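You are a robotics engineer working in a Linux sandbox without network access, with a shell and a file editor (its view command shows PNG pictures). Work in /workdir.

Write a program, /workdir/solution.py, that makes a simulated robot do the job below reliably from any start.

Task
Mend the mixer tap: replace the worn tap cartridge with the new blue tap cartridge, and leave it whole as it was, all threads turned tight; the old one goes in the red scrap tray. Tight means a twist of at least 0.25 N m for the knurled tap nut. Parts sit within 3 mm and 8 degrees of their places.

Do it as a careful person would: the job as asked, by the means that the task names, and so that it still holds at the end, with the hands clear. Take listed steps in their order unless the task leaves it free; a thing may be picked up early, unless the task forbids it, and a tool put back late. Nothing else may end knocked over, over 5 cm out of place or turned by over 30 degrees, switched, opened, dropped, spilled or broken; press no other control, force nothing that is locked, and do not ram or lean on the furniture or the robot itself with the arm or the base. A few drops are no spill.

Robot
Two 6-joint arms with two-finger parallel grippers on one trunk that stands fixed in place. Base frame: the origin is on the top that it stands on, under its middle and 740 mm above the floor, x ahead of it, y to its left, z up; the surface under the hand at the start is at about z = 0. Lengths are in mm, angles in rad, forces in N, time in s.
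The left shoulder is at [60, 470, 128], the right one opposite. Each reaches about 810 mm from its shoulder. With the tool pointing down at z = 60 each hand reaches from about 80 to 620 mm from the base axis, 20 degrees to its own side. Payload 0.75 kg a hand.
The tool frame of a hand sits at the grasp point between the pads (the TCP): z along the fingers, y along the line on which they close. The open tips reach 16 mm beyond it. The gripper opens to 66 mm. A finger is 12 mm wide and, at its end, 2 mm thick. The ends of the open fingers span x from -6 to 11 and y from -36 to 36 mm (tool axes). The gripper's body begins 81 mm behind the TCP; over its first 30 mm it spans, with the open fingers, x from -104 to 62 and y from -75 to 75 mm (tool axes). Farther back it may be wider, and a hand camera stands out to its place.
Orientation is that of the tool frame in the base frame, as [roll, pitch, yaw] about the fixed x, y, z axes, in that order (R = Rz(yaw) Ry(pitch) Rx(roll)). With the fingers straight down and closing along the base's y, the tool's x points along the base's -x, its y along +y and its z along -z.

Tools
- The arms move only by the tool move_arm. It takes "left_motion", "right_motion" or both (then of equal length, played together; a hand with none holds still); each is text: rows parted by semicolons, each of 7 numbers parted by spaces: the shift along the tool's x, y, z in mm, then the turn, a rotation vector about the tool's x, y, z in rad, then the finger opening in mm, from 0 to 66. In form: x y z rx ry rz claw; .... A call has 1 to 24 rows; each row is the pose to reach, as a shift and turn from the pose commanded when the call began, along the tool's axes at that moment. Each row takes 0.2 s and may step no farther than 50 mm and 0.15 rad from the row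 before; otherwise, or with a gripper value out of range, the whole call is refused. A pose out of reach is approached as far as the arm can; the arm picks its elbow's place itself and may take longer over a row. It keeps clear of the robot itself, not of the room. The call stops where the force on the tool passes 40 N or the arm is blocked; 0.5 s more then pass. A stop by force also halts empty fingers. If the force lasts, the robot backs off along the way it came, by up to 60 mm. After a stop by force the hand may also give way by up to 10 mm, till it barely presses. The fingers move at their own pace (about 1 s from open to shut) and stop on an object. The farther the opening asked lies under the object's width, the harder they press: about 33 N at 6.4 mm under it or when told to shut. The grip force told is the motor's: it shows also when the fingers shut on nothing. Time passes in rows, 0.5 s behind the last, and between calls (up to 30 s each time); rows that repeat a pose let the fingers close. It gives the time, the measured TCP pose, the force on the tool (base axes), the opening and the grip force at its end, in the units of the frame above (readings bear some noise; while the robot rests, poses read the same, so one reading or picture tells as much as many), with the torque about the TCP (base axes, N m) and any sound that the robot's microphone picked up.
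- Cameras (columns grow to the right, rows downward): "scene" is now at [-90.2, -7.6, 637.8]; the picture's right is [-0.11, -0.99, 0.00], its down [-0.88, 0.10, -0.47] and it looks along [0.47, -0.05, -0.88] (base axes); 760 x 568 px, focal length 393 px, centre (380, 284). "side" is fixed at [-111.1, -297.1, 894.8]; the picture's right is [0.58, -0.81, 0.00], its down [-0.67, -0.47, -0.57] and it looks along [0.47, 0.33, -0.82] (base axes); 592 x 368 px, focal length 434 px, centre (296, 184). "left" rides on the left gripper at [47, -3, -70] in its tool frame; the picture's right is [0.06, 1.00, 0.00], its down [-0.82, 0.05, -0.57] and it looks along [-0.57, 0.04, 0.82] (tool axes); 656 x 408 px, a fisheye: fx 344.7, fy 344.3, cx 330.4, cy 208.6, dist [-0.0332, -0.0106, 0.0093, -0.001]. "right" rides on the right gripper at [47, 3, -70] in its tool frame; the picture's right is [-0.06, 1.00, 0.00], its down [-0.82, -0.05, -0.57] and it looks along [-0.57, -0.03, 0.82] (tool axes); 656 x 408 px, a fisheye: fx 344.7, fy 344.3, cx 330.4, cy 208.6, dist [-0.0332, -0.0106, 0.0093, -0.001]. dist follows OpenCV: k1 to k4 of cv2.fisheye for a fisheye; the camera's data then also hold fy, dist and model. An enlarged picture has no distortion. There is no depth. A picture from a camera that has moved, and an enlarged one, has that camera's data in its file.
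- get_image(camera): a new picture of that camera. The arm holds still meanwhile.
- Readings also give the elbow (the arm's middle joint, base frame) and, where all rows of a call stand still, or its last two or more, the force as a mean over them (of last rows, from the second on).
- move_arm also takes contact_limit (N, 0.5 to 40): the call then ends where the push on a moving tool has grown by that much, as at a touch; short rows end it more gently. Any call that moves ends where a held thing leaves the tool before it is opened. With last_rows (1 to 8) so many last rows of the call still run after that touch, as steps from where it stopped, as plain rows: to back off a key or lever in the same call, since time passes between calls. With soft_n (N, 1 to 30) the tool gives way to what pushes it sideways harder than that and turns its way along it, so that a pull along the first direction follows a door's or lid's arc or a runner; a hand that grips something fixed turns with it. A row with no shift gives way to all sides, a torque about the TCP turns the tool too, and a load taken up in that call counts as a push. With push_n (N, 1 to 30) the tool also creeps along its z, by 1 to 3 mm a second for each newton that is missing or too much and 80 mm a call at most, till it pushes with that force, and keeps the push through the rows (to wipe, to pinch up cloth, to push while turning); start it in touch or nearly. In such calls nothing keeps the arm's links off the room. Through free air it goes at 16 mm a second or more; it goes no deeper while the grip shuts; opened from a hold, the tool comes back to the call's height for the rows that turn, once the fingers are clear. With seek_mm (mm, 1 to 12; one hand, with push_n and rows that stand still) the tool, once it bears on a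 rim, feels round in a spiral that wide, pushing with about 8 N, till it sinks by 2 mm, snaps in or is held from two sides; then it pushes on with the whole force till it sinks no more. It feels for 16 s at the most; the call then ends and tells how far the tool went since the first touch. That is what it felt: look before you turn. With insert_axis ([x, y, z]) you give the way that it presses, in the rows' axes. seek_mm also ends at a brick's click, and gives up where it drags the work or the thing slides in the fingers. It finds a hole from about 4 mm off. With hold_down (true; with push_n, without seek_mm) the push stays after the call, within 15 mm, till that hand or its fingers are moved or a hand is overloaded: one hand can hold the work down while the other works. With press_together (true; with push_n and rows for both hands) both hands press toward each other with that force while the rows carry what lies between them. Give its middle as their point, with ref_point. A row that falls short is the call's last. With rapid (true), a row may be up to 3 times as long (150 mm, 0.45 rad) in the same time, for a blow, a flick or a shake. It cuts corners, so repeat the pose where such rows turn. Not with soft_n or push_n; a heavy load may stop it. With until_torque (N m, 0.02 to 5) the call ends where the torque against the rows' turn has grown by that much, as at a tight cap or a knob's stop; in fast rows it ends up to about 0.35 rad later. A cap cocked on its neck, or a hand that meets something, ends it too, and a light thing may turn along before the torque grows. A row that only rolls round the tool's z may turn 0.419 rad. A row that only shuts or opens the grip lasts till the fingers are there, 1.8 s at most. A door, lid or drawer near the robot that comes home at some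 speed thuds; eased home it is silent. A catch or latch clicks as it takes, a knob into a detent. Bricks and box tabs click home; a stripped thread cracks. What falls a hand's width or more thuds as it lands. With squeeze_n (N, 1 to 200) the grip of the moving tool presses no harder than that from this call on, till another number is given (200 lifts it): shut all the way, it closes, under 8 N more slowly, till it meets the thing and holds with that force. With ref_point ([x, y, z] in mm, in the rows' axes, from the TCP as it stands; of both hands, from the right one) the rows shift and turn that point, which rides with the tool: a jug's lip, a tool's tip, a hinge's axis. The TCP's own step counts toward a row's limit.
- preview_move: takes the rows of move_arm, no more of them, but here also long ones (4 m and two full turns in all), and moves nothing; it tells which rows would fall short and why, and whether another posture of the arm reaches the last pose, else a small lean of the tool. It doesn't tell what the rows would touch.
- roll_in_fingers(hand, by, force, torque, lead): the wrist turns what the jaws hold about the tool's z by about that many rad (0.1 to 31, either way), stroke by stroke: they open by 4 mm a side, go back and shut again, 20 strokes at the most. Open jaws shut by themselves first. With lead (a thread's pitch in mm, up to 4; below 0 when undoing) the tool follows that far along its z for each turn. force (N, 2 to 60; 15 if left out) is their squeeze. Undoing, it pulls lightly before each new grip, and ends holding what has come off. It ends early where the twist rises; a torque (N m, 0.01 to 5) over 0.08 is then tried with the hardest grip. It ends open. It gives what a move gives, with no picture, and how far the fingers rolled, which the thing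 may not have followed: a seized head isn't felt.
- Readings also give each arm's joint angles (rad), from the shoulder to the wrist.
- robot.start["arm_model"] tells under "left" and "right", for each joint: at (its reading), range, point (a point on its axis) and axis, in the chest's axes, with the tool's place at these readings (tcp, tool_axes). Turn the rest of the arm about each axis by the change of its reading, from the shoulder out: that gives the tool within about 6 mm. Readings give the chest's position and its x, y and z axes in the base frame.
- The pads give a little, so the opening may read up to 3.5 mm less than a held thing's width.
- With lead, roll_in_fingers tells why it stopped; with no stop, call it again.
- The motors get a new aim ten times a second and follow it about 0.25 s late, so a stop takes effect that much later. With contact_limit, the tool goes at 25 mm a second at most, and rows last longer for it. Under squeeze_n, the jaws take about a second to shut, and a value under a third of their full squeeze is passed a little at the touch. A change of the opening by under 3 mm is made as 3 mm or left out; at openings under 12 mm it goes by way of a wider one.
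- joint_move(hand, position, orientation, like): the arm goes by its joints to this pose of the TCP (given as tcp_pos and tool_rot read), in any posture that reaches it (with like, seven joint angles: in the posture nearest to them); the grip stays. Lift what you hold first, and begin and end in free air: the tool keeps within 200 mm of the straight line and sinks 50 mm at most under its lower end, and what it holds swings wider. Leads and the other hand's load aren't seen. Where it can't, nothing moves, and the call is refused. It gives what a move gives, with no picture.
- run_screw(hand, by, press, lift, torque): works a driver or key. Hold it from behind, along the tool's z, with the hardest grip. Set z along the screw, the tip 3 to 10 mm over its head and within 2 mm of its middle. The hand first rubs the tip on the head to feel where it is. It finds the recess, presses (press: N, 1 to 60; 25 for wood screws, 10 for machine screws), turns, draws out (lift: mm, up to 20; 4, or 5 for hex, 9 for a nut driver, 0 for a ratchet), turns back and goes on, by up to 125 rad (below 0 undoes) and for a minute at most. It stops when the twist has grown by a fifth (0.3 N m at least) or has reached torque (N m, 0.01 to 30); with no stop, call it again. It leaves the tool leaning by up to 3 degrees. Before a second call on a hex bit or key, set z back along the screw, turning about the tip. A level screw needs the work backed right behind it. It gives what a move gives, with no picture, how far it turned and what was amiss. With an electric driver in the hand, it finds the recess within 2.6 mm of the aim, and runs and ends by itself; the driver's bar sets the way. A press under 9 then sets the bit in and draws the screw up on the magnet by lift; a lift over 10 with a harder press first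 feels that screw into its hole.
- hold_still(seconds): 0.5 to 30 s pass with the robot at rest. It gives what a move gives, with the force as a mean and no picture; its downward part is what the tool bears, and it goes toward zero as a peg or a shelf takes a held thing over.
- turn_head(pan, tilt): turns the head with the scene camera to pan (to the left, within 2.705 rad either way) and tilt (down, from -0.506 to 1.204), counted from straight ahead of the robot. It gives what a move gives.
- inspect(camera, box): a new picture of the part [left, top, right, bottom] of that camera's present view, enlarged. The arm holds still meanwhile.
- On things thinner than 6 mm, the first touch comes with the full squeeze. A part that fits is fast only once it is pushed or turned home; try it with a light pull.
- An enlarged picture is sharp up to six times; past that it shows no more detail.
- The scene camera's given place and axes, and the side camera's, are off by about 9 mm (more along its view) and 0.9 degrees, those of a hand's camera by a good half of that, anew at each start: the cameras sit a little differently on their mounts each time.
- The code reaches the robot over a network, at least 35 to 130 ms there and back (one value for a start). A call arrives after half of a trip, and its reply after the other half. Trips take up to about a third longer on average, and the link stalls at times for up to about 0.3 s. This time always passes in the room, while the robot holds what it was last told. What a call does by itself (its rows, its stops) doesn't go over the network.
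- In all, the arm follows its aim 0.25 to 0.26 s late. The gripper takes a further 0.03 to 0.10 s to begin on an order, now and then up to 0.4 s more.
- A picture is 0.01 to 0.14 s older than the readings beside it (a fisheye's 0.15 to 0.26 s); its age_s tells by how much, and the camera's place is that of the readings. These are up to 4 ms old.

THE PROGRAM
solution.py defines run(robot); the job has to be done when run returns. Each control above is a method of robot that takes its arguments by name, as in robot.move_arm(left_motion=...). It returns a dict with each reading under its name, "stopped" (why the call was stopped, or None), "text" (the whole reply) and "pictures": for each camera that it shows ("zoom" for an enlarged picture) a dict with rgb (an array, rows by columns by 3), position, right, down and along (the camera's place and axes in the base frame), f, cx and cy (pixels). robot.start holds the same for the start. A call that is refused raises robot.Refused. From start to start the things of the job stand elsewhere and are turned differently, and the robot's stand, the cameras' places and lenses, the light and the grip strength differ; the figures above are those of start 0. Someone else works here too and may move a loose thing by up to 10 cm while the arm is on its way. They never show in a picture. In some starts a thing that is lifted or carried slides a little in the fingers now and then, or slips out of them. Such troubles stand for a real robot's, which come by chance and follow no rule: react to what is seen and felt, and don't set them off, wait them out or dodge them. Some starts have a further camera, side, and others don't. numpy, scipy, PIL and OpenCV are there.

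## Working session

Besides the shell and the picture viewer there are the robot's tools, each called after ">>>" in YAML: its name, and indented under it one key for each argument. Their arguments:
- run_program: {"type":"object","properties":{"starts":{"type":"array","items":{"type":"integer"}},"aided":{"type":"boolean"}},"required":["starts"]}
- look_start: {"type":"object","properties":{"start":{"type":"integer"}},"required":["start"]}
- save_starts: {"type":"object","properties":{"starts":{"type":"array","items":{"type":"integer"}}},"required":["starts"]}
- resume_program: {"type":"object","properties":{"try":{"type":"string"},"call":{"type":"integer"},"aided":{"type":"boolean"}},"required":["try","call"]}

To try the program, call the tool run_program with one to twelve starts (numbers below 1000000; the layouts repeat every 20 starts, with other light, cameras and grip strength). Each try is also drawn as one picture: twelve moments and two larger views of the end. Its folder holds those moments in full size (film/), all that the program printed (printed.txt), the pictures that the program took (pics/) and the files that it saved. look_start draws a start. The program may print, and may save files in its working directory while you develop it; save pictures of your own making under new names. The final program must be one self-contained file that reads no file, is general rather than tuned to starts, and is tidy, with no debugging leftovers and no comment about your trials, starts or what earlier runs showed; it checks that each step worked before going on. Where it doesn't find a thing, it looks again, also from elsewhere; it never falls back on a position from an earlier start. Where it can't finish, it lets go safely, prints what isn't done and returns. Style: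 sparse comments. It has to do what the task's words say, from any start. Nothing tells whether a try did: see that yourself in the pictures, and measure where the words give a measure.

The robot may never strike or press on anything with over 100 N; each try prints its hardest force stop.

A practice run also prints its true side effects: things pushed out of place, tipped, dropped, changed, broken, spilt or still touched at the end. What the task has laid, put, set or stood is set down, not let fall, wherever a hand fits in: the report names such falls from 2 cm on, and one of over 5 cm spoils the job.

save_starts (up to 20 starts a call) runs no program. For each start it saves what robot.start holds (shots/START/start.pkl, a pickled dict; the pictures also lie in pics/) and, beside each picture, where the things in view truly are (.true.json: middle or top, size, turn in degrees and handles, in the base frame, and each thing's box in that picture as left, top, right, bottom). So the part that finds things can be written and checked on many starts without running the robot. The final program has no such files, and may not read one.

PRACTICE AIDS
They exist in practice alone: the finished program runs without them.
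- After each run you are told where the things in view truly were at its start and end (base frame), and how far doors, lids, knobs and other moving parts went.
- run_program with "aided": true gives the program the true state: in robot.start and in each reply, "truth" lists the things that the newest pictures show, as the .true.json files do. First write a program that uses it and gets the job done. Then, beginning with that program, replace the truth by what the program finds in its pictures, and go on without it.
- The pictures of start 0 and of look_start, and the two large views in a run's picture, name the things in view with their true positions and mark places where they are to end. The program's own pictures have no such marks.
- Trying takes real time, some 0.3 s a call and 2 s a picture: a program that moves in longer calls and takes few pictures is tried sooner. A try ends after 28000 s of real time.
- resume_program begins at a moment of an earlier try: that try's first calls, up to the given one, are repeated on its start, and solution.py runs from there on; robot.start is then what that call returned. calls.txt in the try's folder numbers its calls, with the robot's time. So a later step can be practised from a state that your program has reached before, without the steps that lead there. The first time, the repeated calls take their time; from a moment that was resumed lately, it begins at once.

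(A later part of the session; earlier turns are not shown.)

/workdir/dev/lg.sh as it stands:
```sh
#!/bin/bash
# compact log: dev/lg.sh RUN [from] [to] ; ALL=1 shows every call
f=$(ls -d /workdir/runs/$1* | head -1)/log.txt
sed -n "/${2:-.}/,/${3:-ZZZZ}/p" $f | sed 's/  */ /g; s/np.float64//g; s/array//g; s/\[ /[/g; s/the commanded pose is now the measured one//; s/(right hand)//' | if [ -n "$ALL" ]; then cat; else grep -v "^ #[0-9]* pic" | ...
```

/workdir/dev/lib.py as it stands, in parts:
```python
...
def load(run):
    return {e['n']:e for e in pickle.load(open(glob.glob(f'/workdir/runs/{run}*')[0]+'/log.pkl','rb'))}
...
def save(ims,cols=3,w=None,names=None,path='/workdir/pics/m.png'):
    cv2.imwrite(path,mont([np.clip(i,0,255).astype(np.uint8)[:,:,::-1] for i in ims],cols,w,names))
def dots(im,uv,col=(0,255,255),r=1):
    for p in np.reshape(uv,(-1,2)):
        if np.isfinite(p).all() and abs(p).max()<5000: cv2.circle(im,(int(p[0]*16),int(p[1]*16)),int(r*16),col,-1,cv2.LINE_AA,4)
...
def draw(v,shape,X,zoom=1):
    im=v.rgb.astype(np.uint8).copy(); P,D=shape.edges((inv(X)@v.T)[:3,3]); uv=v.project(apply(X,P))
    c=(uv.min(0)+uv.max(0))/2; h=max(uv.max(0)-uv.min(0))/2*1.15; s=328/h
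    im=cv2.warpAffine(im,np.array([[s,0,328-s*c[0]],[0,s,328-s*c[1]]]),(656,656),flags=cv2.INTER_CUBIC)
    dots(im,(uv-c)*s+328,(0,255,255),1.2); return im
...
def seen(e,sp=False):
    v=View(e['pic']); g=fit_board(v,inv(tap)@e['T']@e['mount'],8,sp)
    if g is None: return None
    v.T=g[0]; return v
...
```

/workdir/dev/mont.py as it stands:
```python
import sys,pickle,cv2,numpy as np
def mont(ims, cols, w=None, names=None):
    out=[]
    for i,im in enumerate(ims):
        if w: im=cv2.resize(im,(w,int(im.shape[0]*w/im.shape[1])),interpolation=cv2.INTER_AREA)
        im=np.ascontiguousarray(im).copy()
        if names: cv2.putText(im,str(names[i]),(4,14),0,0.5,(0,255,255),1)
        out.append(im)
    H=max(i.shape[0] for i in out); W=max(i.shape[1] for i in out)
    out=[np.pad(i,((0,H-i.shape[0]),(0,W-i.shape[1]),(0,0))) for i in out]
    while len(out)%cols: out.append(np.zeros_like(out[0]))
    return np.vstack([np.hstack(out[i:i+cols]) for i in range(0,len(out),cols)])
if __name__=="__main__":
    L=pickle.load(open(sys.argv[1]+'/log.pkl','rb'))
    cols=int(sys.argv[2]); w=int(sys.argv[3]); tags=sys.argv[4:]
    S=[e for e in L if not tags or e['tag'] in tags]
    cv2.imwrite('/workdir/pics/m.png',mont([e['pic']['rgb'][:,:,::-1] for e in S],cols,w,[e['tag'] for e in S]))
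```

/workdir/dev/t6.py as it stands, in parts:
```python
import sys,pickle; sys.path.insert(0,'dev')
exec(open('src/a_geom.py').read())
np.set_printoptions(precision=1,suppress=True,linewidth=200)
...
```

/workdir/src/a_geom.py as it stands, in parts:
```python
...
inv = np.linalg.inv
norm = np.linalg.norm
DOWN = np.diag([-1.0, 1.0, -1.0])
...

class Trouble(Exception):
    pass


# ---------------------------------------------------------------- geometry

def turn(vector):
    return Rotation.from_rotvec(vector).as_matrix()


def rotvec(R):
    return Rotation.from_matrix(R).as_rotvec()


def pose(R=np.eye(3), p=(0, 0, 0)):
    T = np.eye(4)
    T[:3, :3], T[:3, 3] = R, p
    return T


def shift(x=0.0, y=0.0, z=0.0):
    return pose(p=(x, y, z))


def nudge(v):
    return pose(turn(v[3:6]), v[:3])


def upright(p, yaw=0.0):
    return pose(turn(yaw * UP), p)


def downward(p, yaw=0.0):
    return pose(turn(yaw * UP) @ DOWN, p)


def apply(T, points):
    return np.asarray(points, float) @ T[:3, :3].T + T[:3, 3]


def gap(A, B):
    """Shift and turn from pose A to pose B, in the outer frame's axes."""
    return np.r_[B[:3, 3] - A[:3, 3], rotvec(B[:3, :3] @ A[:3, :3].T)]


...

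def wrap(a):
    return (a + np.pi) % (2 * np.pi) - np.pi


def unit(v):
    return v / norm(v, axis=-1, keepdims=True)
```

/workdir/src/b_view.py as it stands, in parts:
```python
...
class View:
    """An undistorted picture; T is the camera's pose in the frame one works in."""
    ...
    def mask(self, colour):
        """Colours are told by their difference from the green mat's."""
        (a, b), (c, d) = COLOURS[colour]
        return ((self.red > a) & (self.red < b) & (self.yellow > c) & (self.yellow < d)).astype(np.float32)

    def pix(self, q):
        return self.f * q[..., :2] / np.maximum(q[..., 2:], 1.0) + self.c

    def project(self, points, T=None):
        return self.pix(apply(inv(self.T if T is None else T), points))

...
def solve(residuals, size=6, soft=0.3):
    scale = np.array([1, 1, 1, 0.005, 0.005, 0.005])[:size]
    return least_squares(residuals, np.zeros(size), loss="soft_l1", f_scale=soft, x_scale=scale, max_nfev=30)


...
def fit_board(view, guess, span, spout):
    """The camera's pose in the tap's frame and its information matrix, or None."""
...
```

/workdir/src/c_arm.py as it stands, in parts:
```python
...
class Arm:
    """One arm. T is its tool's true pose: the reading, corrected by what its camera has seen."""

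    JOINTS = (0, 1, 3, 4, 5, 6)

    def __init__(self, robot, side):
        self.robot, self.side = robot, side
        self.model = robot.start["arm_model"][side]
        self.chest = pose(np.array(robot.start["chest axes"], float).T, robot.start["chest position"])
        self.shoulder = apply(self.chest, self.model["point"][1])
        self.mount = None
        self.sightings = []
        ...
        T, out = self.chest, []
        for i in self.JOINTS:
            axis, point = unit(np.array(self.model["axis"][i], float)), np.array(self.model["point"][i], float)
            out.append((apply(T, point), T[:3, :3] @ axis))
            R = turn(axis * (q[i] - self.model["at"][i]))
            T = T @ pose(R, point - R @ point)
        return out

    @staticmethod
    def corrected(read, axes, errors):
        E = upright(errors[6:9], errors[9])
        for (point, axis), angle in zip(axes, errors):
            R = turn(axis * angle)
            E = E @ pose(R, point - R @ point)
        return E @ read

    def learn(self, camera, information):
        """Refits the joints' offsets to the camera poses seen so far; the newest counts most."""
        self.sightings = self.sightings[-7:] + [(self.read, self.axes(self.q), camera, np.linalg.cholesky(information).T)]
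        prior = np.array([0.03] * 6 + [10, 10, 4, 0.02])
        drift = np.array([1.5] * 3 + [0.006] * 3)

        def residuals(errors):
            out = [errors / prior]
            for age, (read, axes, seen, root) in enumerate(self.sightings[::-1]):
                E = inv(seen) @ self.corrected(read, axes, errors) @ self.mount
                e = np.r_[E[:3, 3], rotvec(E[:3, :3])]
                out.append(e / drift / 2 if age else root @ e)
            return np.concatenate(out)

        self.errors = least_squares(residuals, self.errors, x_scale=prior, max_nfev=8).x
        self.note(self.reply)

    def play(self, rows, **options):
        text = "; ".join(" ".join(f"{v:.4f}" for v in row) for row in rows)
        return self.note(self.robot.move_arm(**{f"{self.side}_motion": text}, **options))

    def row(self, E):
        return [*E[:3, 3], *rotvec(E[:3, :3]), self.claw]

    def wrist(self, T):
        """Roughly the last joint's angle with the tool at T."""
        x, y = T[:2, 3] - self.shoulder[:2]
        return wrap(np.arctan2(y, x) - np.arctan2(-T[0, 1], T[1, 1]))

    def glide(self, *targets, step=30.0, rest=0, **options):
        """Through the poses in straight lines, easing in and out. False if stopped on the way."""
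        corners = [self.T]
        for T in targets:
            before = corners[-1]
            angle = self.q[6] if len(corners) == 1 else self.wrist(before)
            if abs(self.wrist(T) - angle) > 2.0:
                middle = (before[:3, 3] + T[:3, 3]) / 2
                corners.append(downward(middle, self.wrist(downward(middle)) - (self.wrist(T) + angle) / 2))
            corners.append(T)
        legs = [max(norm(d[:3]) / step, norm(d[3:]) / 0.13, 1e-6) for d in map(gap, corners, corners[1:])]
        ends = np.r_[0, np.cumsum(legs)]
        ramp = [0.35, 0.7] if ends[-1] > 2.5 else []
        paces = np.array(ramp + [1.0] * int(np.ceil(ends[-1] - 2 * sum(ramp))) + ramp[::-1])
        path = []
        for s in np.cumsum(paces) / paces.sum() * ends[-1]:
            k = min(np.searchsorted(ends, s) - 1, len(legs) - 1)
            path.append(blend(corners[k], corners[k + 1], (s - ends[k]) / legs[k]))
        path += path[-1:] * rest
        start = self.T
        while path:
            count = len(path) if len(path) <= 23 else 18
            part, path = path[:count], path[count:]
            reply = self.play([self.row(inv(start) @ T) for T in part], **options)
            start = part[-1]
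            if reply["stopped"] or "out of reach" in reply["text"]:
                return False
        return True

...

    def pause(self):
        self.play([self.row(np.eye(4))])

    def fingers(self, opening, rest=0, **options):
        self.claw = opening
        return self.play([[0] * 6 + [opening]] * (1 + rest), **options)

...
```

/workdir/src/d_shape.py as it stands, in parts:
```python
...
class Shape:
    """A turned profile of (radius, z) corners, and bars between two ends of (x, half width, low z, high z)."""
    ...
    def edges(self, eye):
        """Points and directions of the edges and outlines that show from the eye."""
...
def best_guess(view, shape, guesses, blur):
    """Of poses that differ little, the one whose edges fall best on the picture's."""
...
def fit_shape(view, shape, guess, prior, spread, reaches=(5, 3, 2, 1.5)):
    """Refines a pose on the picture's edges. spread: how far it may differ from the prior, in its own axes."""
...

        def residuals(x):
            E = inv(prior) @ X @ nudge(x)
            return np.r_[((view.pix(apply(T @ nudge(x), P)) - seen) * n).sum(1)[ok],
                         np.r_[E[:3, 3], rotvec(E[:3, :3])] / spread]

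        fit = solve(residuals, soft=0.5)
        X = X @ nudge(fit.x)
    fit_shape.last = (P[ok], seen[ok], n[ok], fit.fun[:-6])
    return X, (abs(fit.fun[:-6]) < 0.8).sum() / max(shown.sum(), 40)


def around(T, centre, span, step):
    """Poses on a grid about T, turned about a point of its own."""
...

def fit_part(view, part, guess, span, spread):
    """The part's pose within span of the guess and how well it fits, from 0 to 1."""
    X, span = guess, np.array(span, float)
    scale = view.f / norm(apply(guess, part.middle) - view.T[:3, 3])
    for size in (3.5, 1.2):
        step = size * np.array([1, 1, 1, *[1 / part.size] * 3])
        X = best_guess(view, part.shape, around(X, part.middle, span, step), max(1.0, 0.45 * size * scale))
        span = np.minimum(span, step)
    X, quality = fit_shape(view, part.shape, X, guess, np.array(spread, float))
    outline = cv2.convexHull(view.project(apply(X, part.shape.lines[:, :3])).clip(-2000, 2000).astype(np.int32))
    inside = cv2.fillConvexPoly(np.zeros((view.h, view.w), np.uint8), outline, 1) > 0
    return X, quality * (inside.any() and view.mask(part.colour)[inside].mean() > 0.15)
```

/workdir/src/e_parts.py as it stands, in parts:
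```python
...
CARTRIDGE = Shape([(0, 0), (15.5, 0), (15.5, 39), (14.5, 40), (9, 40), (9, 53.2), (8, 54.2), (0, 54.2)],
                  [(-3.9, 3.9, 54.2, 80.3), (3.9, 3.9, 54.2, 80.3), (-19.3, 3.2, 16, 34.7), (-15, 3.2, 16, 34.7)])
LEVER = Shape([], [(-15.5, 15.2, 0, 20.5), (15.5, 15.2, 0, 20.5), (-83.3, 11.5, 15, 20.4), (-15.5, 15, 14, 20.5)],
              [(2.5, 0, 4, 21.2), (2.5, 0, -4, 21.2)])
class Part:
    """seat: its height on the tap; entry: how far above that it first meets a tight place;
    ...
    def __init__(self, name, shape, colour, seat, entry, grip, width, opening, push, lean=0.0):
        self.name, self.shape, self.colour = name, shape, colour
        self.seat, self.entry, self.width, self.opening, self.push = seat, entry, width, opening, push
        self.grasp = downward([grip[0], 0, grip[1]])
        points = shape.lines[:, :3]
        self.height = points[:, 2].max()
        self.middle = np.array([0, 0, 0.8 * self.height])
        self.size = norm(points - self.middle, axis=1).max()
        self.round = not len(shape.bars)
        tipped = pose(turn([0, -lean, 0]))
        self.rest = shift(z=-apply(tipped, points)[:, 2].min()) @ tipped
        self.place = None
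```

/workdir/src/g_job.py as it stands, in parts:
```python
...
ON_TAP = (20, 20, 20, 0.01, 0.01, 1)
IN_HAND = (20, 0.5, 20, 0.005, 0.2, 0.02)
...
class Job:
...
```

```bash
cd /workdir && ALL=1 W=330 dev/lg.sh 011 "lined up" "PUT ON nut" | cut -c1-330; ALL=1 W=250 dev/lg.sh 011 "PUT ON nut" "#234"
```

```text
 lined up [0.4 0.1 31.7 | -0.1 -0.2 -0.1]
 #223 t=347.4 r 6 [0. 0. 0. 0. 0. 0. 0.] {'push_n': 15, 'seek_mm': 4, 'insert_axis': ([-0.02, 0. , 1. ])} p=[304.5, -113.2, 174.9] w=7.2 g=27.9 F=[-4.7, 3.0, 4.5] T=[0.33, -0.06, -0.02] the right tool went since the first touch: [0.3, -2.2, -0.4]
 #224 pic {'camera': 'right', 'box': [110, 0, 550, 240]}
 sight jump [-0.41 -1.15 0.21] tool [4.0 -2.7 171.9 | 0.9 -1.4 1.9]
 in hand blue cartridge [3.2 0.6 -1.4 | -4.5 -0.6 -1.8] 0.33 at [3.5 -0.4 98.6 | -3.6 -2.1 0.1] TRUE c=-2 -1 141 foot=100 yaw=2 tilt=3
 in hand blue cartridge [4.8 0.1 -8.9 | -5.8 -0.1 -1.3] 0.3 at [5.1 -0.7 91.1 | -4.9 -1.6 0.5] TRUE c=-2 -1 141 foot=100 yaw=2 tilt=3
 #225 t=349.0 r 2 [0. 0. 0. 0. 0. 0. 24.] p=[310.6, -119.4, 172.4] w=24.5 g=0.7 F=[-2.7, 0.1, 4.5] T=[0.19, -0.04, -0.01] 
 #226 t=351.0 r 7 [0. 0. -45.9 -0. -0. 0. 24. ] p=[317.3, -123.9, 213.8] w=24.0 g=0.0 F=[-4.5, -4.9, -3.2] T=[0.17, -0.07, 0.01] 
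 #227 pic {'camera': 'right', 'box': [110, 0, 550, 240]}
 sight jump [0.01 0.13 -0.24] tool [17.3 -13.1 210.5 | 1.3 0.4 -0.0]
 SEATED blue cartridge [0.2 -0.0 0.8 | 0.1 0.2 -1.4] 0.6595174262734584 TRUE c=-2 0 140 foot=100 yaw=-1 tilt=0
PUT ON nut
PUT ON nut
 #228 t=354.3 r 12 [34.17 156.69 127. -0.01 -0.02 -0. 64. ] p=[284.3, 34.5, 89.7] w=64.1 g=0.1 F=[0.6, -0.4, 2.6] T=[-0.15, 0.12, 0.01] 
 #229 t=355.1 r 1 [-2.86 -4.7 3.49 0.02 -0. -0. 64. ] p=[284.8, 32.4, 85.3] w=64.1 g=0.2 F=[-0.1, -0.6, 0.6] T=[0.17, -0.04, -0.03] 
 #230 pic {'camera': 'right', 'box': [110, 0, 550, 240]}
 on table nut [271.9 35.1 0.2 | -0.3 -0.2 -0.2] 0.77 TRUE c=274 36 14 foot=0 yaw=-62 tilt=0
 #231 t=356.4 r 2 [-2.09 -3.62 18.95 0. -0. 0.01 64. ] p=[284.6, 24.5, 57.7] w=64.1 g=0.1 F=[3.1, 6.8, 1.0] T=[-0.14, 0.11, 0.0] 
 #232 t=357.2 r 1 [-2.09 4.51 2.02 -0.02 -0.01 0.01 64. ] p=[287.9, 28.0, 53.9] w=64.1 g=0.0 F=[4.8, 8.4, 0.2] T=[-0.17, 0.08, -0.01] 
 #233 pic {'camera': 'right', 'box': [110, 0, 550, 240]}
 on table nut [279.6 48.8 -9.7 | -0.3 -0.1 -0.2] 0.0 TRUE c=322 111 14 foot=0 yaw=-61 tilt=0
 #234 t=359.1 r 9 [-2.07 0.17 -188.82 -0. 0. -0. 64. ] p=[294.0, 31.1, 162.5] w=64.1 g=0.1 F=[-1.8, -5.4, -1.2] T=[0.11, -0.08, -0.04] right hand out of reach, approached as far as the arm can: row 5 (row 5: the arm is stretched; short by 9.0 mm and 
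```

```bash
cd /workdir && cat >> dev/lib.py <<'E'

def rec(run):
    out=[]
    with open(glob.glob(f'/workdir/runs/{run}*')[0]+'/record.pkl','rb') as f:
        while True:
            try: out.append(pickle.load(f))
            except (EOFError,pickle.UnpicklingError): return out
def rv(e):
    p=e['reply']['pictures']; v=View(p.get('zoom') or p['scene'])
    if e['kw'].get('camera') not in ('scene',None): v.T=e['T']@e['mount']
    return v
E
grep -n "on table blue" -B1 runs/011_start1/log.txt | grep pic; cat > dev/u1.py <<'E'
exec(open('/workdir/dev/lib.py').read())
R=rec('011')
ims=[]
blue=Part("blue cartridge", CARTRIDGE, "blue", 100, 28, (2.5, 72), 7, 24, 15)
ns=[e['n'] for e in R[1:] if e['name']=='inspect' and e['n']>185 and e['kw']['camera']=='right'][:3]
for n,X in zip(ns,[upright([250,-250.2,-.5],np.radians(149.3)),upright([250.7,-250.9,-4.6],np.radians(142.2)),upright([251.3,-249.8,-1.4],np.radians(140.9))]):
    v=rv(R[n]); ims.append(draw(v,CARTRIDGE,X))
lever=Part("lever", LEVER, "grey", 167, 13.5, (2, 17), 31, 48, 18, lean=0.2)
e=[e for e in R[1:] if e['name']=='inspect' and e['n']>23][0]; v=rv(e)
ims.append(v.rgb); ims.append(draw(v,LEVER,v.T@inv(e['mount'])@inv(lever.grasp)))
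e=[e for e in R[1:] if e['name']=='inspect' and e['n']>15][0]; v=rv(e); ims.append(v.rgb)
save(ims,3,500)
print(R[0]['arm_model']['right'])
E
python dev/u1.py
```

```text
239-  #194 pic {'camera': 'right', 'box': [110, 0, 550, 240]}
245-  #199 pic {'camera': 'right', 'box': [110, 0, 550, 240]}
251-  #204 pic {'camera': 'right', 'box': [110, 0, 550, 240]}
{'at': [0.85818, -0.01292, 0.0, 1.29032, 0.00349, 1.87797, 0.85434], 'range': [[-3.05433, 3.05433], [-1.81514, 1.22173], [0.0, 0.0], [0.03491, 3.10669], [-3.05433, 3.05433], [-1.8326, 2.19911], [-3.05433, 3.05433]], 'point': [[60.0, -470.0, -48.0], [60.0, -470.0, 0.0], [60.0, -470.0, 0.0], [96.4, -427.9, 300.8], [221.6, -283.0, 358.6], [284.1, -210.6, 387.6], [282.9, -211.5, 282.8]], 'axis': [[0.0, 0.0, 1.0], [-0.7567, 0.6538, 0.0], [0.0, 0.0, 0.0], [-0.7567, 0.6538, 0.0], [0.6259, 0.7243, 0.2892], [-0.7573, 0.653, 0.0034], [-0.0115, -0.0082, -0.9999]], 'slides': [False, False, False, False, False, False, False], 'tcp': [281.9, -212.2, 187.8], 'tool_axes': [[-0.9999, -0.0041, 0.0108], [-0.0042, 1.0, -0.0082], [-0.0107, -0.0082, -0.9999]]}
```

View /workdir/pics/m.png

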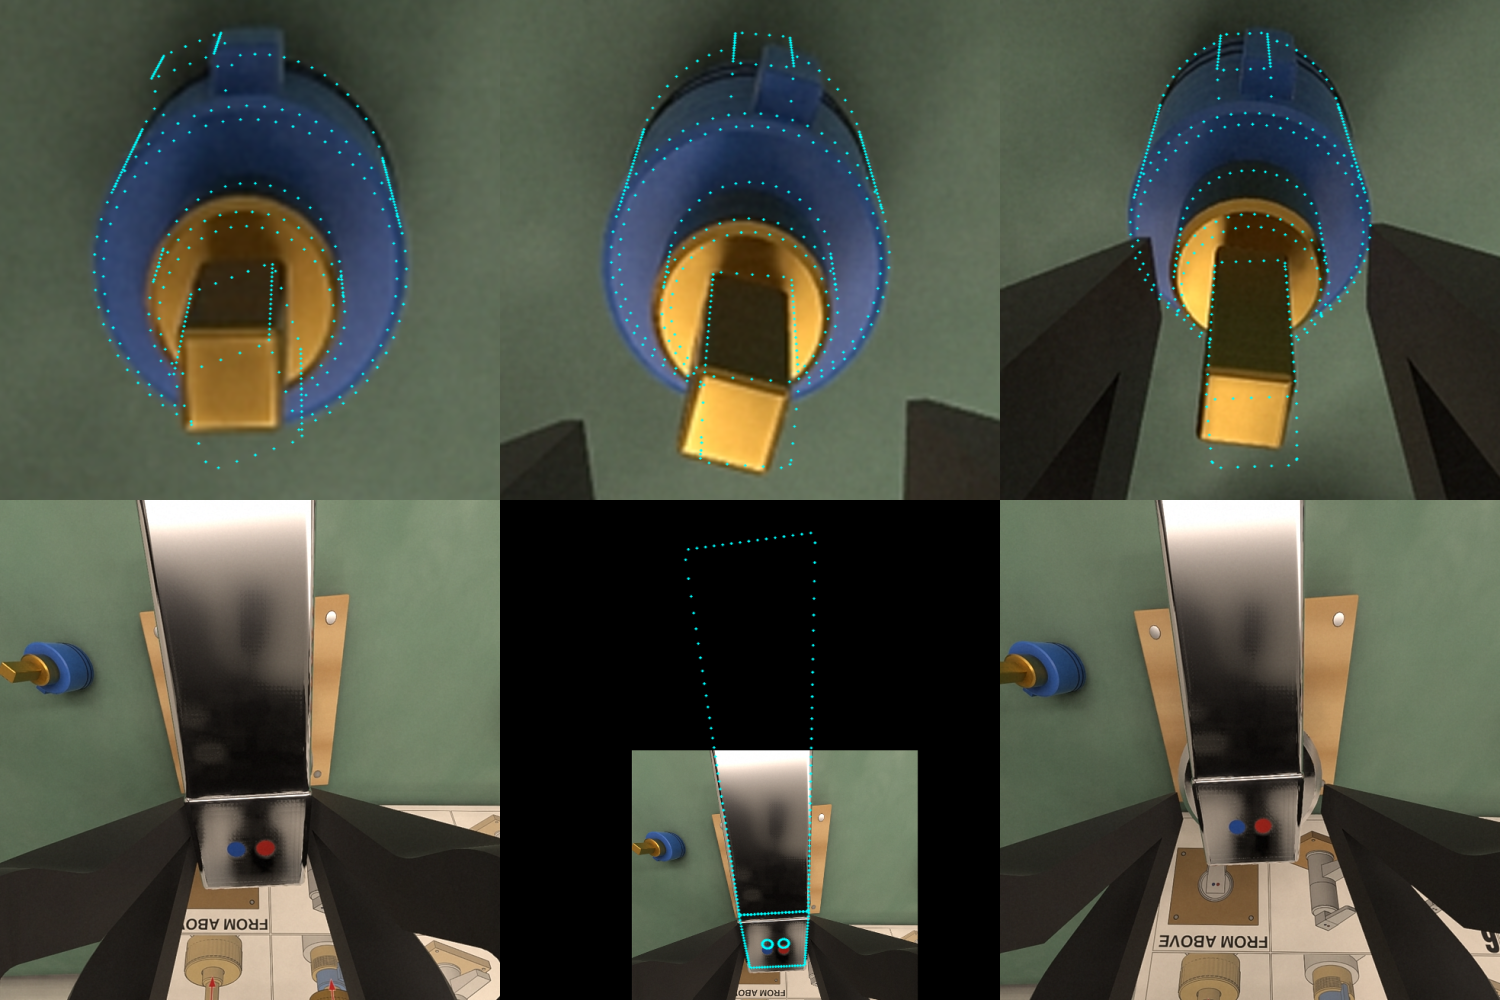

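```bash
cd /workdir && cat > dev/u2.py <<'E'
exec(open('/workdir/dev/lib.py').read())
R=rec('011')
ims=[]
es=[e for e in R[1:] if e['name']=='inspect' and e['kw']['camera']=='right' and 8<e['n']<30]
print([e['n'] for e in es])
for e in es[1:3]:
    v=rv(e); tap=e['tap']; f=fit_board(v,inv(tap)@v.T,4,False); v.T=f[0]; print(v.T[:3,3])
    X=shift(z=167)
    im=v.rgb.astype(np.uint8).copy(); P,D=LEVER.edges((inv(X)@v.T)[:3,3]); uv=v.project(apply(X,P)); s=2.2
    c=np.array([v.w/2,v.h/2]); im=cv2.warpAffine(im,np.array([[s,0,330-s*c[0]],[0,s,0]]),(660,900),flags=cv2.INTER_CUBIC)
    dots(im,uv*s+[330-s*c[0],0],(0,255,255),1.2); ims.append(im)
save(ims,2,660)
E
python dev/u2.py
```

```text
[11, 15, 19, 25]
[-42.49   0.01 287.2 ]
[-41.5    2.11 259.57]
```

View /workdir/pics/m.png

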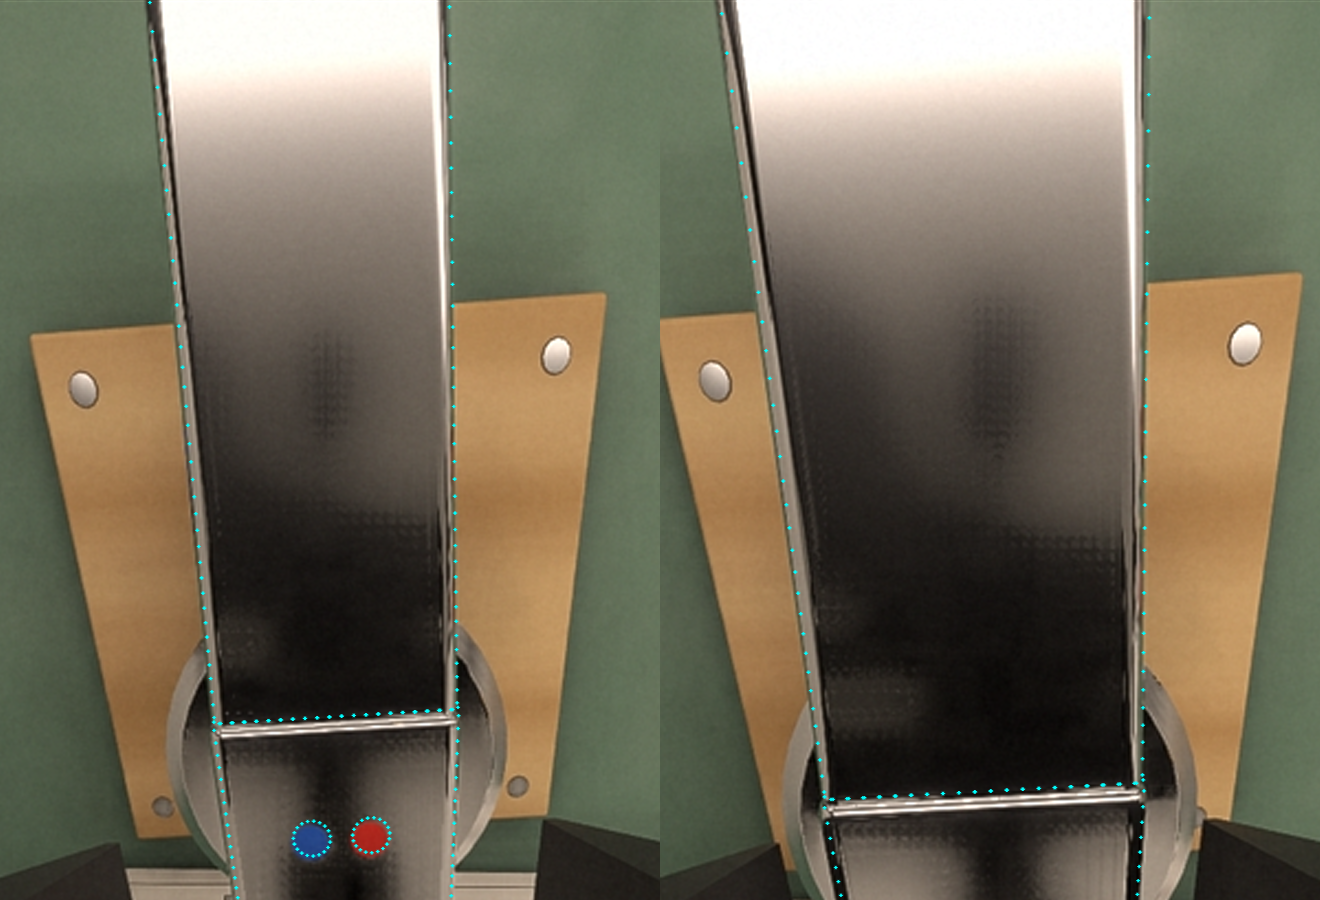

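```bash
cd /workdir && cp -r src dev/src_v1 && python - <<'E'
s=open('src/a_geom.py').read()
s=s.replace('''class Trouble(Exception):
    pass
''','''class Trouble(Exception):
    """A step did not work."""


class Lost(Trouble):
    """The part is no longer in the fingers."""
''')
s=s.replace('''def wrap(a):''','''def heading(T):
    return np.arctan2(T[1, 0], T[0, 0])


def wrap(a):''')
open('src/a_geom.py','w').write(s)

s=open('src/c_arm.py').read()
a=s.index('    JOINTS ='); b=s.index('    @staticmethod\n    def corrected')
s=s[:a]+'''    JOINTS = [0, 1, 3, 4, 5, 6]

    def __init__(self, robot, side):
        self.robot, self.side = robot, side
        model = robot.start["arm_model"][side]
        chest = pose(np.array(robot.start["chest axes"], float).T, robot.start["chest position"])
        self.points = apply(chest, model["point"])[self.JOINTS]
        self.directions = unit(np.array(model["axis"], float)[self.JOINTS]) @ chest[:3, :3].T
        self.zero, self.limits = np.array(model["at"])[self.JOINTS], np.array(model["range"])[self.JOINTS]
        self.shoulder = self.points[1]
        self.mount = self.load = None
        self.sightings = []
        self.errors = np.zeros(10)
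        self.note(robot.start)
        self.claw = min(66.0, round(self.width))

    def note(self, reply):
        get = lambda name: reply[f"{self.side}_{name}"]
        self.reply = reply
        read = pose(Rotation.from_euler("xyz", get("tool_rot")).as_matrix(), get("tcp_pos"))
        self.q = np.array(get("joint angles"), float)[self.JOINTS]
        self.force, self.torque = np.array(get("wrist_force")), np.array(get("wrist_torque"))
        self.width = get("grip_width")
        self.read, self.tool = read, inv(self.chain(self.q)[-1]) @ read
        self.T = self.true(self.q, self.tool, self.errors)
        return reply

    def chain(self, q):
        """How far each link has moved from where the model has it."""
        T, out = np.eye(4), []
        for R, point in zip(turn(self.directions * (q - self.zero)[:, None]), self.points):
            T = T @ pose(R, point - R @ point)
            out.append(T)
        return np.array(out)

    def true(self, q, tool, errors):
        return upright(errors[6:9], errors[9]) @ self.chain(q + errors[:6])[-1] @ tool

    def joints(self, T, q):
        """The joint readings, found from q on, at which the tool is truly at T; None if out of reach."""
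        T, q = inv(upright(self.errors[6:9], self.errors[9])) @ T, q + self.errors[:6]
        for _ in range(25):
            links = self.chain(q)
            d = gap(links[-1] @ self.tool, T)
            if norm(d * [1, 1, 1, 100, 100, 100]) < 0.02:
                return q - self.errors[:6]
            axes = np.einsum("kij,kj->ki", links[:, :3, :3], self.directions)
            points = np.einsum("kij,kj->ki", links[:, :3, :3], self.points) + links[:, :3, 3]
            step = np.linalg.lstsq(np.c_[np.cross(axes, T[:3, 3] - d[:3] - points), axes].T, d, rcond=None)[0]
            q = q + step / max(1, abs(step).max() / 0.4)
        return None

    def reaches(self, T):
        x, y = T[:2, 3] - self.shoulder[:2]
        q = self.joints(T, np.array([np.arctan2(y, x), 0.3, 1.2, 0, 1.6, self.wrist(T)]))
        margin = np.array([0.1, 0.1, 0.35, 0.1, 0.1, 0.08])
        return q is not None and (abs(q - self.limits.mean(1)) < np.ptp(self.limits, axis=1) / 2 - margin).all()

'''+s[s.index('    def learn'):]
s=s.replace("[(self.read, self.axes(self.q), camera,","[(self.q, self.tool, camera,")
s=s.replace("for age, (read, axes, seen, root) in","for age, (q, tool, seen, root) in")
s=s.replace("self.corrected(read, axes, errors) @ self.mount","self.true(q, tool, errors) @ self.mount")
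s=s.replace('''        return self.note(self.robot.move_arm(**{f"{self.side}_motion": text}, **options))

    def row(self, E):
        return [*E[:3, 3], *rotvec(E[:3, :3]), self.claw]
''','''        reply = self.note(self.robot.move_arm(**{f"{self.side}_motion": text}, **options))
        if self.load and self.width < self.load.width - 4:
            raise Lost(f"the {self.load.name} slipped out of the fingers")
        return reply

    def commands(self, path):
        """The poses to ask for so that the tool truly follows the path, as far as that is in reach."""
        q, out = self.q, []
        for T in path:
            q = self.joints(T, q)
            if q is None:
                break
            out.append(self.chain(q)[-1] @ self.tool)
        return out

    def row(self, E):
        return [*E[:3, 3], *rotvec(E[:3, :3]), self.claw]
''')
s=s.replace('''        path += path[-1:] * rest
        start = self.T
        while path:''','''        start, wanted, path = self.read, len(path), self.commands(path)
        whole = len(path) == wanted
        path += path[-1:] * rest
        while path:''')
s=s.replace('''            if reply["stopped"] or "out of reach" in reply["text"]:
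                return False
        return True''','''            if reply["stopped"] or "out of reach" in reply["text"]:
                return False
        return whole''')
s=s.replace("self.q[6]","self.q[5]").replace("norm(d[3:]) / 0.13","norm(d[3:]) / 0.125")
s=s.replace('''    def pause(self):
        self.play([self.row(np.eye(4))])
''','''    def press(self, force, rows, **options):
        """Creeps straight down till it pushes with that force."""
        way = (inv(self.read) @ self.commands([shift(z=-5) @ self.T])[0])[:3, 3]
        return self.play([self.row(np.eye(4))] * rows, push_n=force, insert_axis=unit(way).tolist(), **options)
''')
open('src/c_arm.py','w').write(s)

s=open('src/d_shape.py').read()
s=s.replace('''        def residuals(x):
            E = inv(prior) @ X @ nudge(x)
            return np.r_[((view.pix(apply(T @ nudge(x), P)) - seen) * n).sum(1)[ok],
                         np.r_[E[:3, 3], rotvec(E[:3, :3])] / spread]

        fit = solve(residuals, soft=0.5)
        X = X @ nudge(fit.x)
    fit_shape.last = (P[ok], seen[ok], n[ok], fit.fun[:-6])
    return X, (abs(fit.fun[:-6]) < 0.8).sum() / max(shown.sum(), 40)
''','''        def residuals(x):
            E = inv(prior) @ X @ nudge(x)
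            off = np.r_[E[:3, 3], rotvec(E[:3, :3])] / spread
            return np.r_[((view.pix(apply(T @ nudge(x), P)) - seen) * n).sum(1)[ok], off * (1 + abs(off))]

        fit = solve(residuals, soft=0.5)
        X = X @ nudge(fit.x)
    return X, (abs(fit.fun[:-6]) < 0.8).sum() / max(shown.sum(), 40)
''')
s=s.replace('''    X, span = guess, np.array(span, float)
''','''    X, span, spin = guess, np.array(span, float), span[5]
''')
s=s.replace('''    X, quality = fit_shape(view, part.shape, X, guess, np.array(spread, float))
''','''    X, quality = fit_shape(view, part.shape, X, guess, np.array(spread, float))
    if spin:
        X = best_guess(view, part.shape, [X @ upright([0, 0, 0], a) for a in np.linspace(-0.4, 0.4, 41)], 1.5)
        X, quality = fit_shape(view, part.shape, X, guess, np.array(spread, float), (2, 1.5))
''')
open('src/d_shape.py','w').write(s)
E
cat > dev/u3.py <<'E'
exec(open('/workdir/dev/lib.py').read())
R=rec('011')
def show(T): return "[%.1f %.1f %.1f | %.1f %.1f %.1f]" % (*T[:3, 3], *np.degrees([T[0, 2], T[1, 2], np.arctan2(T[1, 0], T[0, 0])]))
J=Job.__new__(Job)
blue=Part("blue cartridge", CARTRIDGE, "blue", 100, 28, (2.5, 72), 7, 24, 15)
X=upright([250,-251.9,0],np.radians(133))
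for n,reach in ((194,24),(199,7),(204,3)):
    v=rv(R[n]); t=time.time()
    X,q=fit_part(v,blue,X,(reach,reach,reach/3,0,0,reach/60),(20,20,20,.012,.012,1)); print(show(X),q,time.time()-t)
lever=Part("lever", LEVER, "grey", 167, 13.5, (2, 17), 31, 48, 18, lean=0.2)
e=R[25]; v=rv(e); T=e['T']
X,q=fit_part(v,lever,T@inv(lever.grasp),(3,0,3,0,.08,0),IN_HAND); print(show(lever.grasp@inv(T)@X),q)
class Rb: pass
rb=Rb(); rb.start=R[0]; a=Arm(rb,'right'); print(a.T, a.q)
a.errors[:6]=[.02,-.03,.03,.02,.04,0]; a.note(R[0])
t=time.time()
for p in [(300,-100,20),(300,40,20),(330,40,20),(200,60,100),(200,60,170),(150,-300,20),(150,-380,20),(600,-400,20),(60,-200,20)]:
    print(p,[bool(a.reaches(downward(p,y))) for y in (0,1.5,3,-1.5)], a.joints(downward(p),a.q))
print(time.time()-t)
print((inv(a.read)@a.commands([shift(z=-50)@a.T])[0])[:3,3], (inv(a.T)@shift(z=-50)@a.T)[:3,3])
E
python dev/u3.py
```

```text
[249.8 -250.4 -0.7 | 1.1 -0.6 129.9] 0.7792207792207793 0.9449677467346191
[250.6 -251.0 -8.3 | 1.8 -0.3 132.3] 0.39790575916230364 0.14883899688720703
[252.3 -253.6 -9.3 | 2.5 0.3 139.6] 0.23835616438356164 0.09188270568847656
[3.7 -0.4 0.8 | -2.6 0.1 -0.2] 0.45320197044334976
[[  -1.     -0.01   -0.01  282.  ]
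 [  -0.01    1.     -0.01 -212.3 ]
 [   0.01   -0.01   -1.    315.8 ]
 [   0.      0.      0.      1.  ]] [ 0.86 -0.01  1.29  0.    1.88  0.85]
(300, -100, 20) [True, True, True, True] [ 0.98  0.48  1.63 -0.02  1.    0.99]
(300, 40, 20) [True, True, True, True] [ 1.11  0.91  0.84 -0.02  1.35  1.13]
(330, 40, 20) [True, True, True, True] [ 1.06  0.99  0.7  -0.02  1.42  1.08]
(200, 60, 100) [True, True, True, True] [ 1.29  0.78  0.81 -0.02  1.51  1.31]
(200, 60, 170) [True, True, True, True] [ 1.29  0.85  0.46 -0.02  1.8   1.31]
(150, -300, 20) [True, True, True, True] [ 1.06 -0.22  2.59 -0.02  0.74  1.08]
(150, -380, 20) [False, False, False, False] [ 0.77 -0.49  2.78 -0.02  0.81  0.79]
(600, -400, 20) [True, True, True, True] [ 0.11  0.82  1.01 -0.02  1.27  0.13]
(60, -200, 20) [True, True, True, False] [ 1.55  0.02  2.33 -0.02  0.76  1.57]
0.03296375274658203
[-0.66  0.34 49.67] [-2.53  1.31 49.92]
```

```bash
cd /workdir && cat > dev/u4.py <<'E'
exec(open('/workdir/dev/lib.py').read())
R=rec('011')
def show(T): return "[%.1f %.1f %.1f | %.1f %.1f %.1f]" % (*T[:3, 3], *np.degrees([T[0, 2], T[1, 2], np.arctan2(T[1, 0], T[0, 0])]))
blue=Part("blue cartridge", CARTRIDGE, "blue", 100, 28, (2.5, 72), 7, 24, 15)
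X=upright([250,-251.9,0],np.radians(133))
v=rv(R[194]); X,q=fit_part(v,blue,X,(24,24,8,0,0,.4),(20,20,20,.012,.012,1))
ims=[draw(v,CARTRIDGE,X)]
v=rv(R[199]); ims.append(draw(v,CARTRIDGE,X))
for sp in ((20,20,20,.012,.012,1),(20,20,1,.012,.012,1)):
  Y,q=fit_shape(v,CARTRIDGE,X,X,np.array(sp)); print(show(Y),q); 
ims.append(draw(v,CARTRIDGE,Y))
save(ims,3,520)
E
python dev/u4.py
```

```text
[249.9 -250.1 -1.2 | 2.0 -0.5 131.6] 0.8219895287958116
[249.9 -250.1 -1.1 | 2.0 -0.5 131.6] 0.8219895287958116
```

```bash
cd /workdir && python - <<'E'
s=open('src/d_shape.py').read()
a=s.index('def fit_part')
s=s[:a]+'''def fit_part(view, part, guess, span, spread):
    """The part's pose within span of the guess and how well it fits, from 0 to 1."""
    span, spread = np.array(span, float), np.array(spread, float)
    scale = view.f / norm(apply(guess, part.middle) - view.T[:3, 3])
    unit_step = np.array([1, 1, 1, 1 / part.size, 1 / part.size, 1 / part.radius])

    def scan(X, limit, size):
        poses = around(X, part.middle, np.minimum(span, limit * unit_step), size * unit_step)
        return best_guess(view, part.shape, poses, max(1.0, 0.45 * size * scale))

    starts = guess, scan(guess, 3.5, 1.2), scan(scan(guess, np.inf, 3.5), 3.5, 1.2)
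    X, quality = max((fit_shape(view, part.shape, X, guess, spread) for X in starts), key=lambda fit: fit[1])
    if span[5]:
        turned = best_guess(view, part.shape, [X @ upright([0, 0, 0], a) for a in np.linspace(-0.4, 0.4, 41)], 1.5)
        X, quality = max((X, quality), fit_shape(view, part.shape, turned, guess, spread, (2, 1.5)), key=lambda fit: fit[1])
    outline = cv2.convexHull(view.project(apply(X, part.points)).clip(-2000, 2000).astype(np.int32))
    inside = cv2.fillConvexPoly(np.zeros((view.h, view.w), np.uint8), outline, 1) > 0
    return X, quality * (inside.any() and view.mask(part.colour)[inside].mean() > 0.15)


'''
open('src/d_shape.py','w').write(s)
s=open('src/e_parts.py').read()
s=s.replace('''        points = shape.lines[:, :3]
        self.height = points[:, 2].max()
''','''        points = self.points = shape.lines[:, :3]
        self.height, self.radius = points[:, 2].max(), norm(points[:, :2], axis=1).max()
''')
open('src/e_parts.py','w').write(s)
E
python dev/u3.py | head -4
```

```text
[249.8 -250.2 -0.8 | 1.3 -0.8 129.8] 0.8151041666666666 0.5840651988983154
[249.8 -250.1 -1.2 | 2.0 -0.5 131.6] 0.824607329842932 0.2926156520843506
[250.8 -250.0 -1.3 | 2.2 -0.7 131.3] 0.8469656992084432 0.21805953979492188
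[3.2 -0.1 -0.1 | 0.4 -0.0 -0.1] 0.6059113300492611
```

```bash
cd /workdir && cat > dev/u5.py <<'E'
exec(open('/workdir/dev/lib.py').read())
R=rec('011')
def show(T): return "[%.1f %.1f %.1f | %.1f %.1f %.1f]" % (*T[:3, 3], *np.degrees([T[0, 2], T[1, 2], np.arctan2(T[1, 0], T[0, 0])]))
def L(b,w=15.2,h=19.4):
  return Shape([], [(-15.5, w, 0, h), (15.5, w, 0, h), (-83.3, w-3.7, 15, h), (-15.5, w-.2, 14, h),
   (-14.8,w-b,h,20.5),(15.5-b,w-b,h,20.5),(-83.3+b,w-3.7-b,h,20.5),(-16.2,w-.2-b,h,20.5)], [(2.5, 0, 4, 21.2), (2.5, 0, -4, 21.2)])
ims=[]
for b,w in ((1.2,15.2),(1.4,15.2),(1.2,15.0),(1.0,15.0)):
  sh=L(b,w); lever=Part("lever", sh, "grey", 167, 13.5, (2, 17), 31, 48, 18, lean=0.2)
  for n in (11,15,19,25):
    e=R[n]; v=rv(e); f=fit_board(v,inv(e['tap'])@v.T,8 if n==11 else 4,False); v.T=f[0]; T=v.T@inv(e['mount'])
    if n==25: X,q=fit_part(v,lever,T@inv(lever.grasp),(3,0,3,0,.08,0),IN_HAND)
    else: X,q=fit_part(v,lever,shift(z=168,x=1),(3,3,3,0,0,0),ON_TAP)
    print(b,w,n,show(X),round(q,2), show(T@pose(DOWN)))
    if n==25 and len(ims)<2:
      im=v.rgb.astype(np.uint8).copy(); P,D=sh.edges((inv(X)@v.T)[:3,3]); uv=v.project(apply(X,P)); s=1.8
      c=np.array([v.w/2,v.h/2]); im=cv2.warpAffine(im,np.array([[s,0,280-s*c[0]],[0,s,0]]),(560,940),flags=cv2.INTER_CUBIC)
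      dots(im,uv*s+[280-s*c[0],0],(0,255,255),1.2); ims.append(im)
save(ims,2,560)
E
python dev/u5.py
```

```text
1.2 15.2 11 [0.9 0.3 166.8 | 0.3 -0.2 0.1] 0.73 [-24.7 3.6 283.3 | -4.6 -1.0 2.4]
1.2 15.2 15 [0.3 -0.2 166.9 | 1.2 0.1 0.0] 0.64 [1.0 -1.5 219.5 | -0.0 -0.4 0.1]
1.2 15.2 19 [0.4 -0.2 168.4 | 0.3 -0.0 -0.2] 0.62 [1.8 0.1 191.8 | 0.2 0.1 0.2]
1.2 15.2 25 [2.9 -0.2 193.9 | 1.2 -0.4 -0.2] 0.54 [2.5 -0.6 208.8 | -0.1 -0.3 -0.4]
1.4 15.2 11 [0.7 0.4 167.0 | 0.7 -0.2 0.2] 0.7 [-24.7 3.6 283.3 | -4.6 -1.0 2.4]
1.4 15.2 15 [-0.3 -0.2 168.3 | 1.9 0.1 0.0] 0.68 [1.0 -1.5 219.5 | -0.0 -0.4 0.1]
1.4 15.2 19 [-0.4 -0.3 168.7 | -0.0 0.3 -0.1] 0.52 [1.8 0.1 191.8 | 0.2 0.1 0.2]
1.4 15.2 25 [3.1 -0.3 193.8 | 1.0 -0.4 -0.3] 0.49 [2.5 -0.6 208.8 | -0.1 -0.3 -0.4]
1.2 15.0 11 [-0.2 0.3 169.4 | 0.5 -0.1 0.1] 0.72 [-24.7 3.6 283.3 | -4.6 -1.0 2.4]
1.2 15.0 15 [-0.2 -0.3 167.9 | 1.6 0.2 0.1] 0.64 [1.0 -1.5 219.5 | -0.0 -0.4 0.1]
1.2 15.0 19 [0.4 0.1 168.2 | 0.4 -0.5 0.2] 0.55 [1.8 0.1 191.8 | 0.2 0.1 0.2]
1.2 15.0 25 [2.3 -0.3 194.6 | 0.2 -0.3 -0.4] 0.56 [2.5 -0.6 208.8 | -0.1 -0.3 -0.4]
1.0 15.0 11 [0.1 0.2 168.8 | 0.2 -0.0 -0.0] 0.71 [-24.7 3.6 283.3 | -4.6 -1.0 2.4]
1.0 15.0 15 [-0.0 -0.3 166.8 | 2.1 0.2 -0.0] 0.67 [1.0 -1.5 219.5 | -0.0 -0.4 0.1]
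1.0 15.0 19 [0.4 -0.1 168.1 | 0.4 -0.2 0.1] 0.54 [1.8 0.1 191.8 | 0.2 0.1 0.2]
1.0 15.0 25 [2.2 -0.3 194.6 | 0.5 -0.4 -0.3] 0.59 [2.5 -0.6 208.8 | -0.1 -0.3 -0.4]
```

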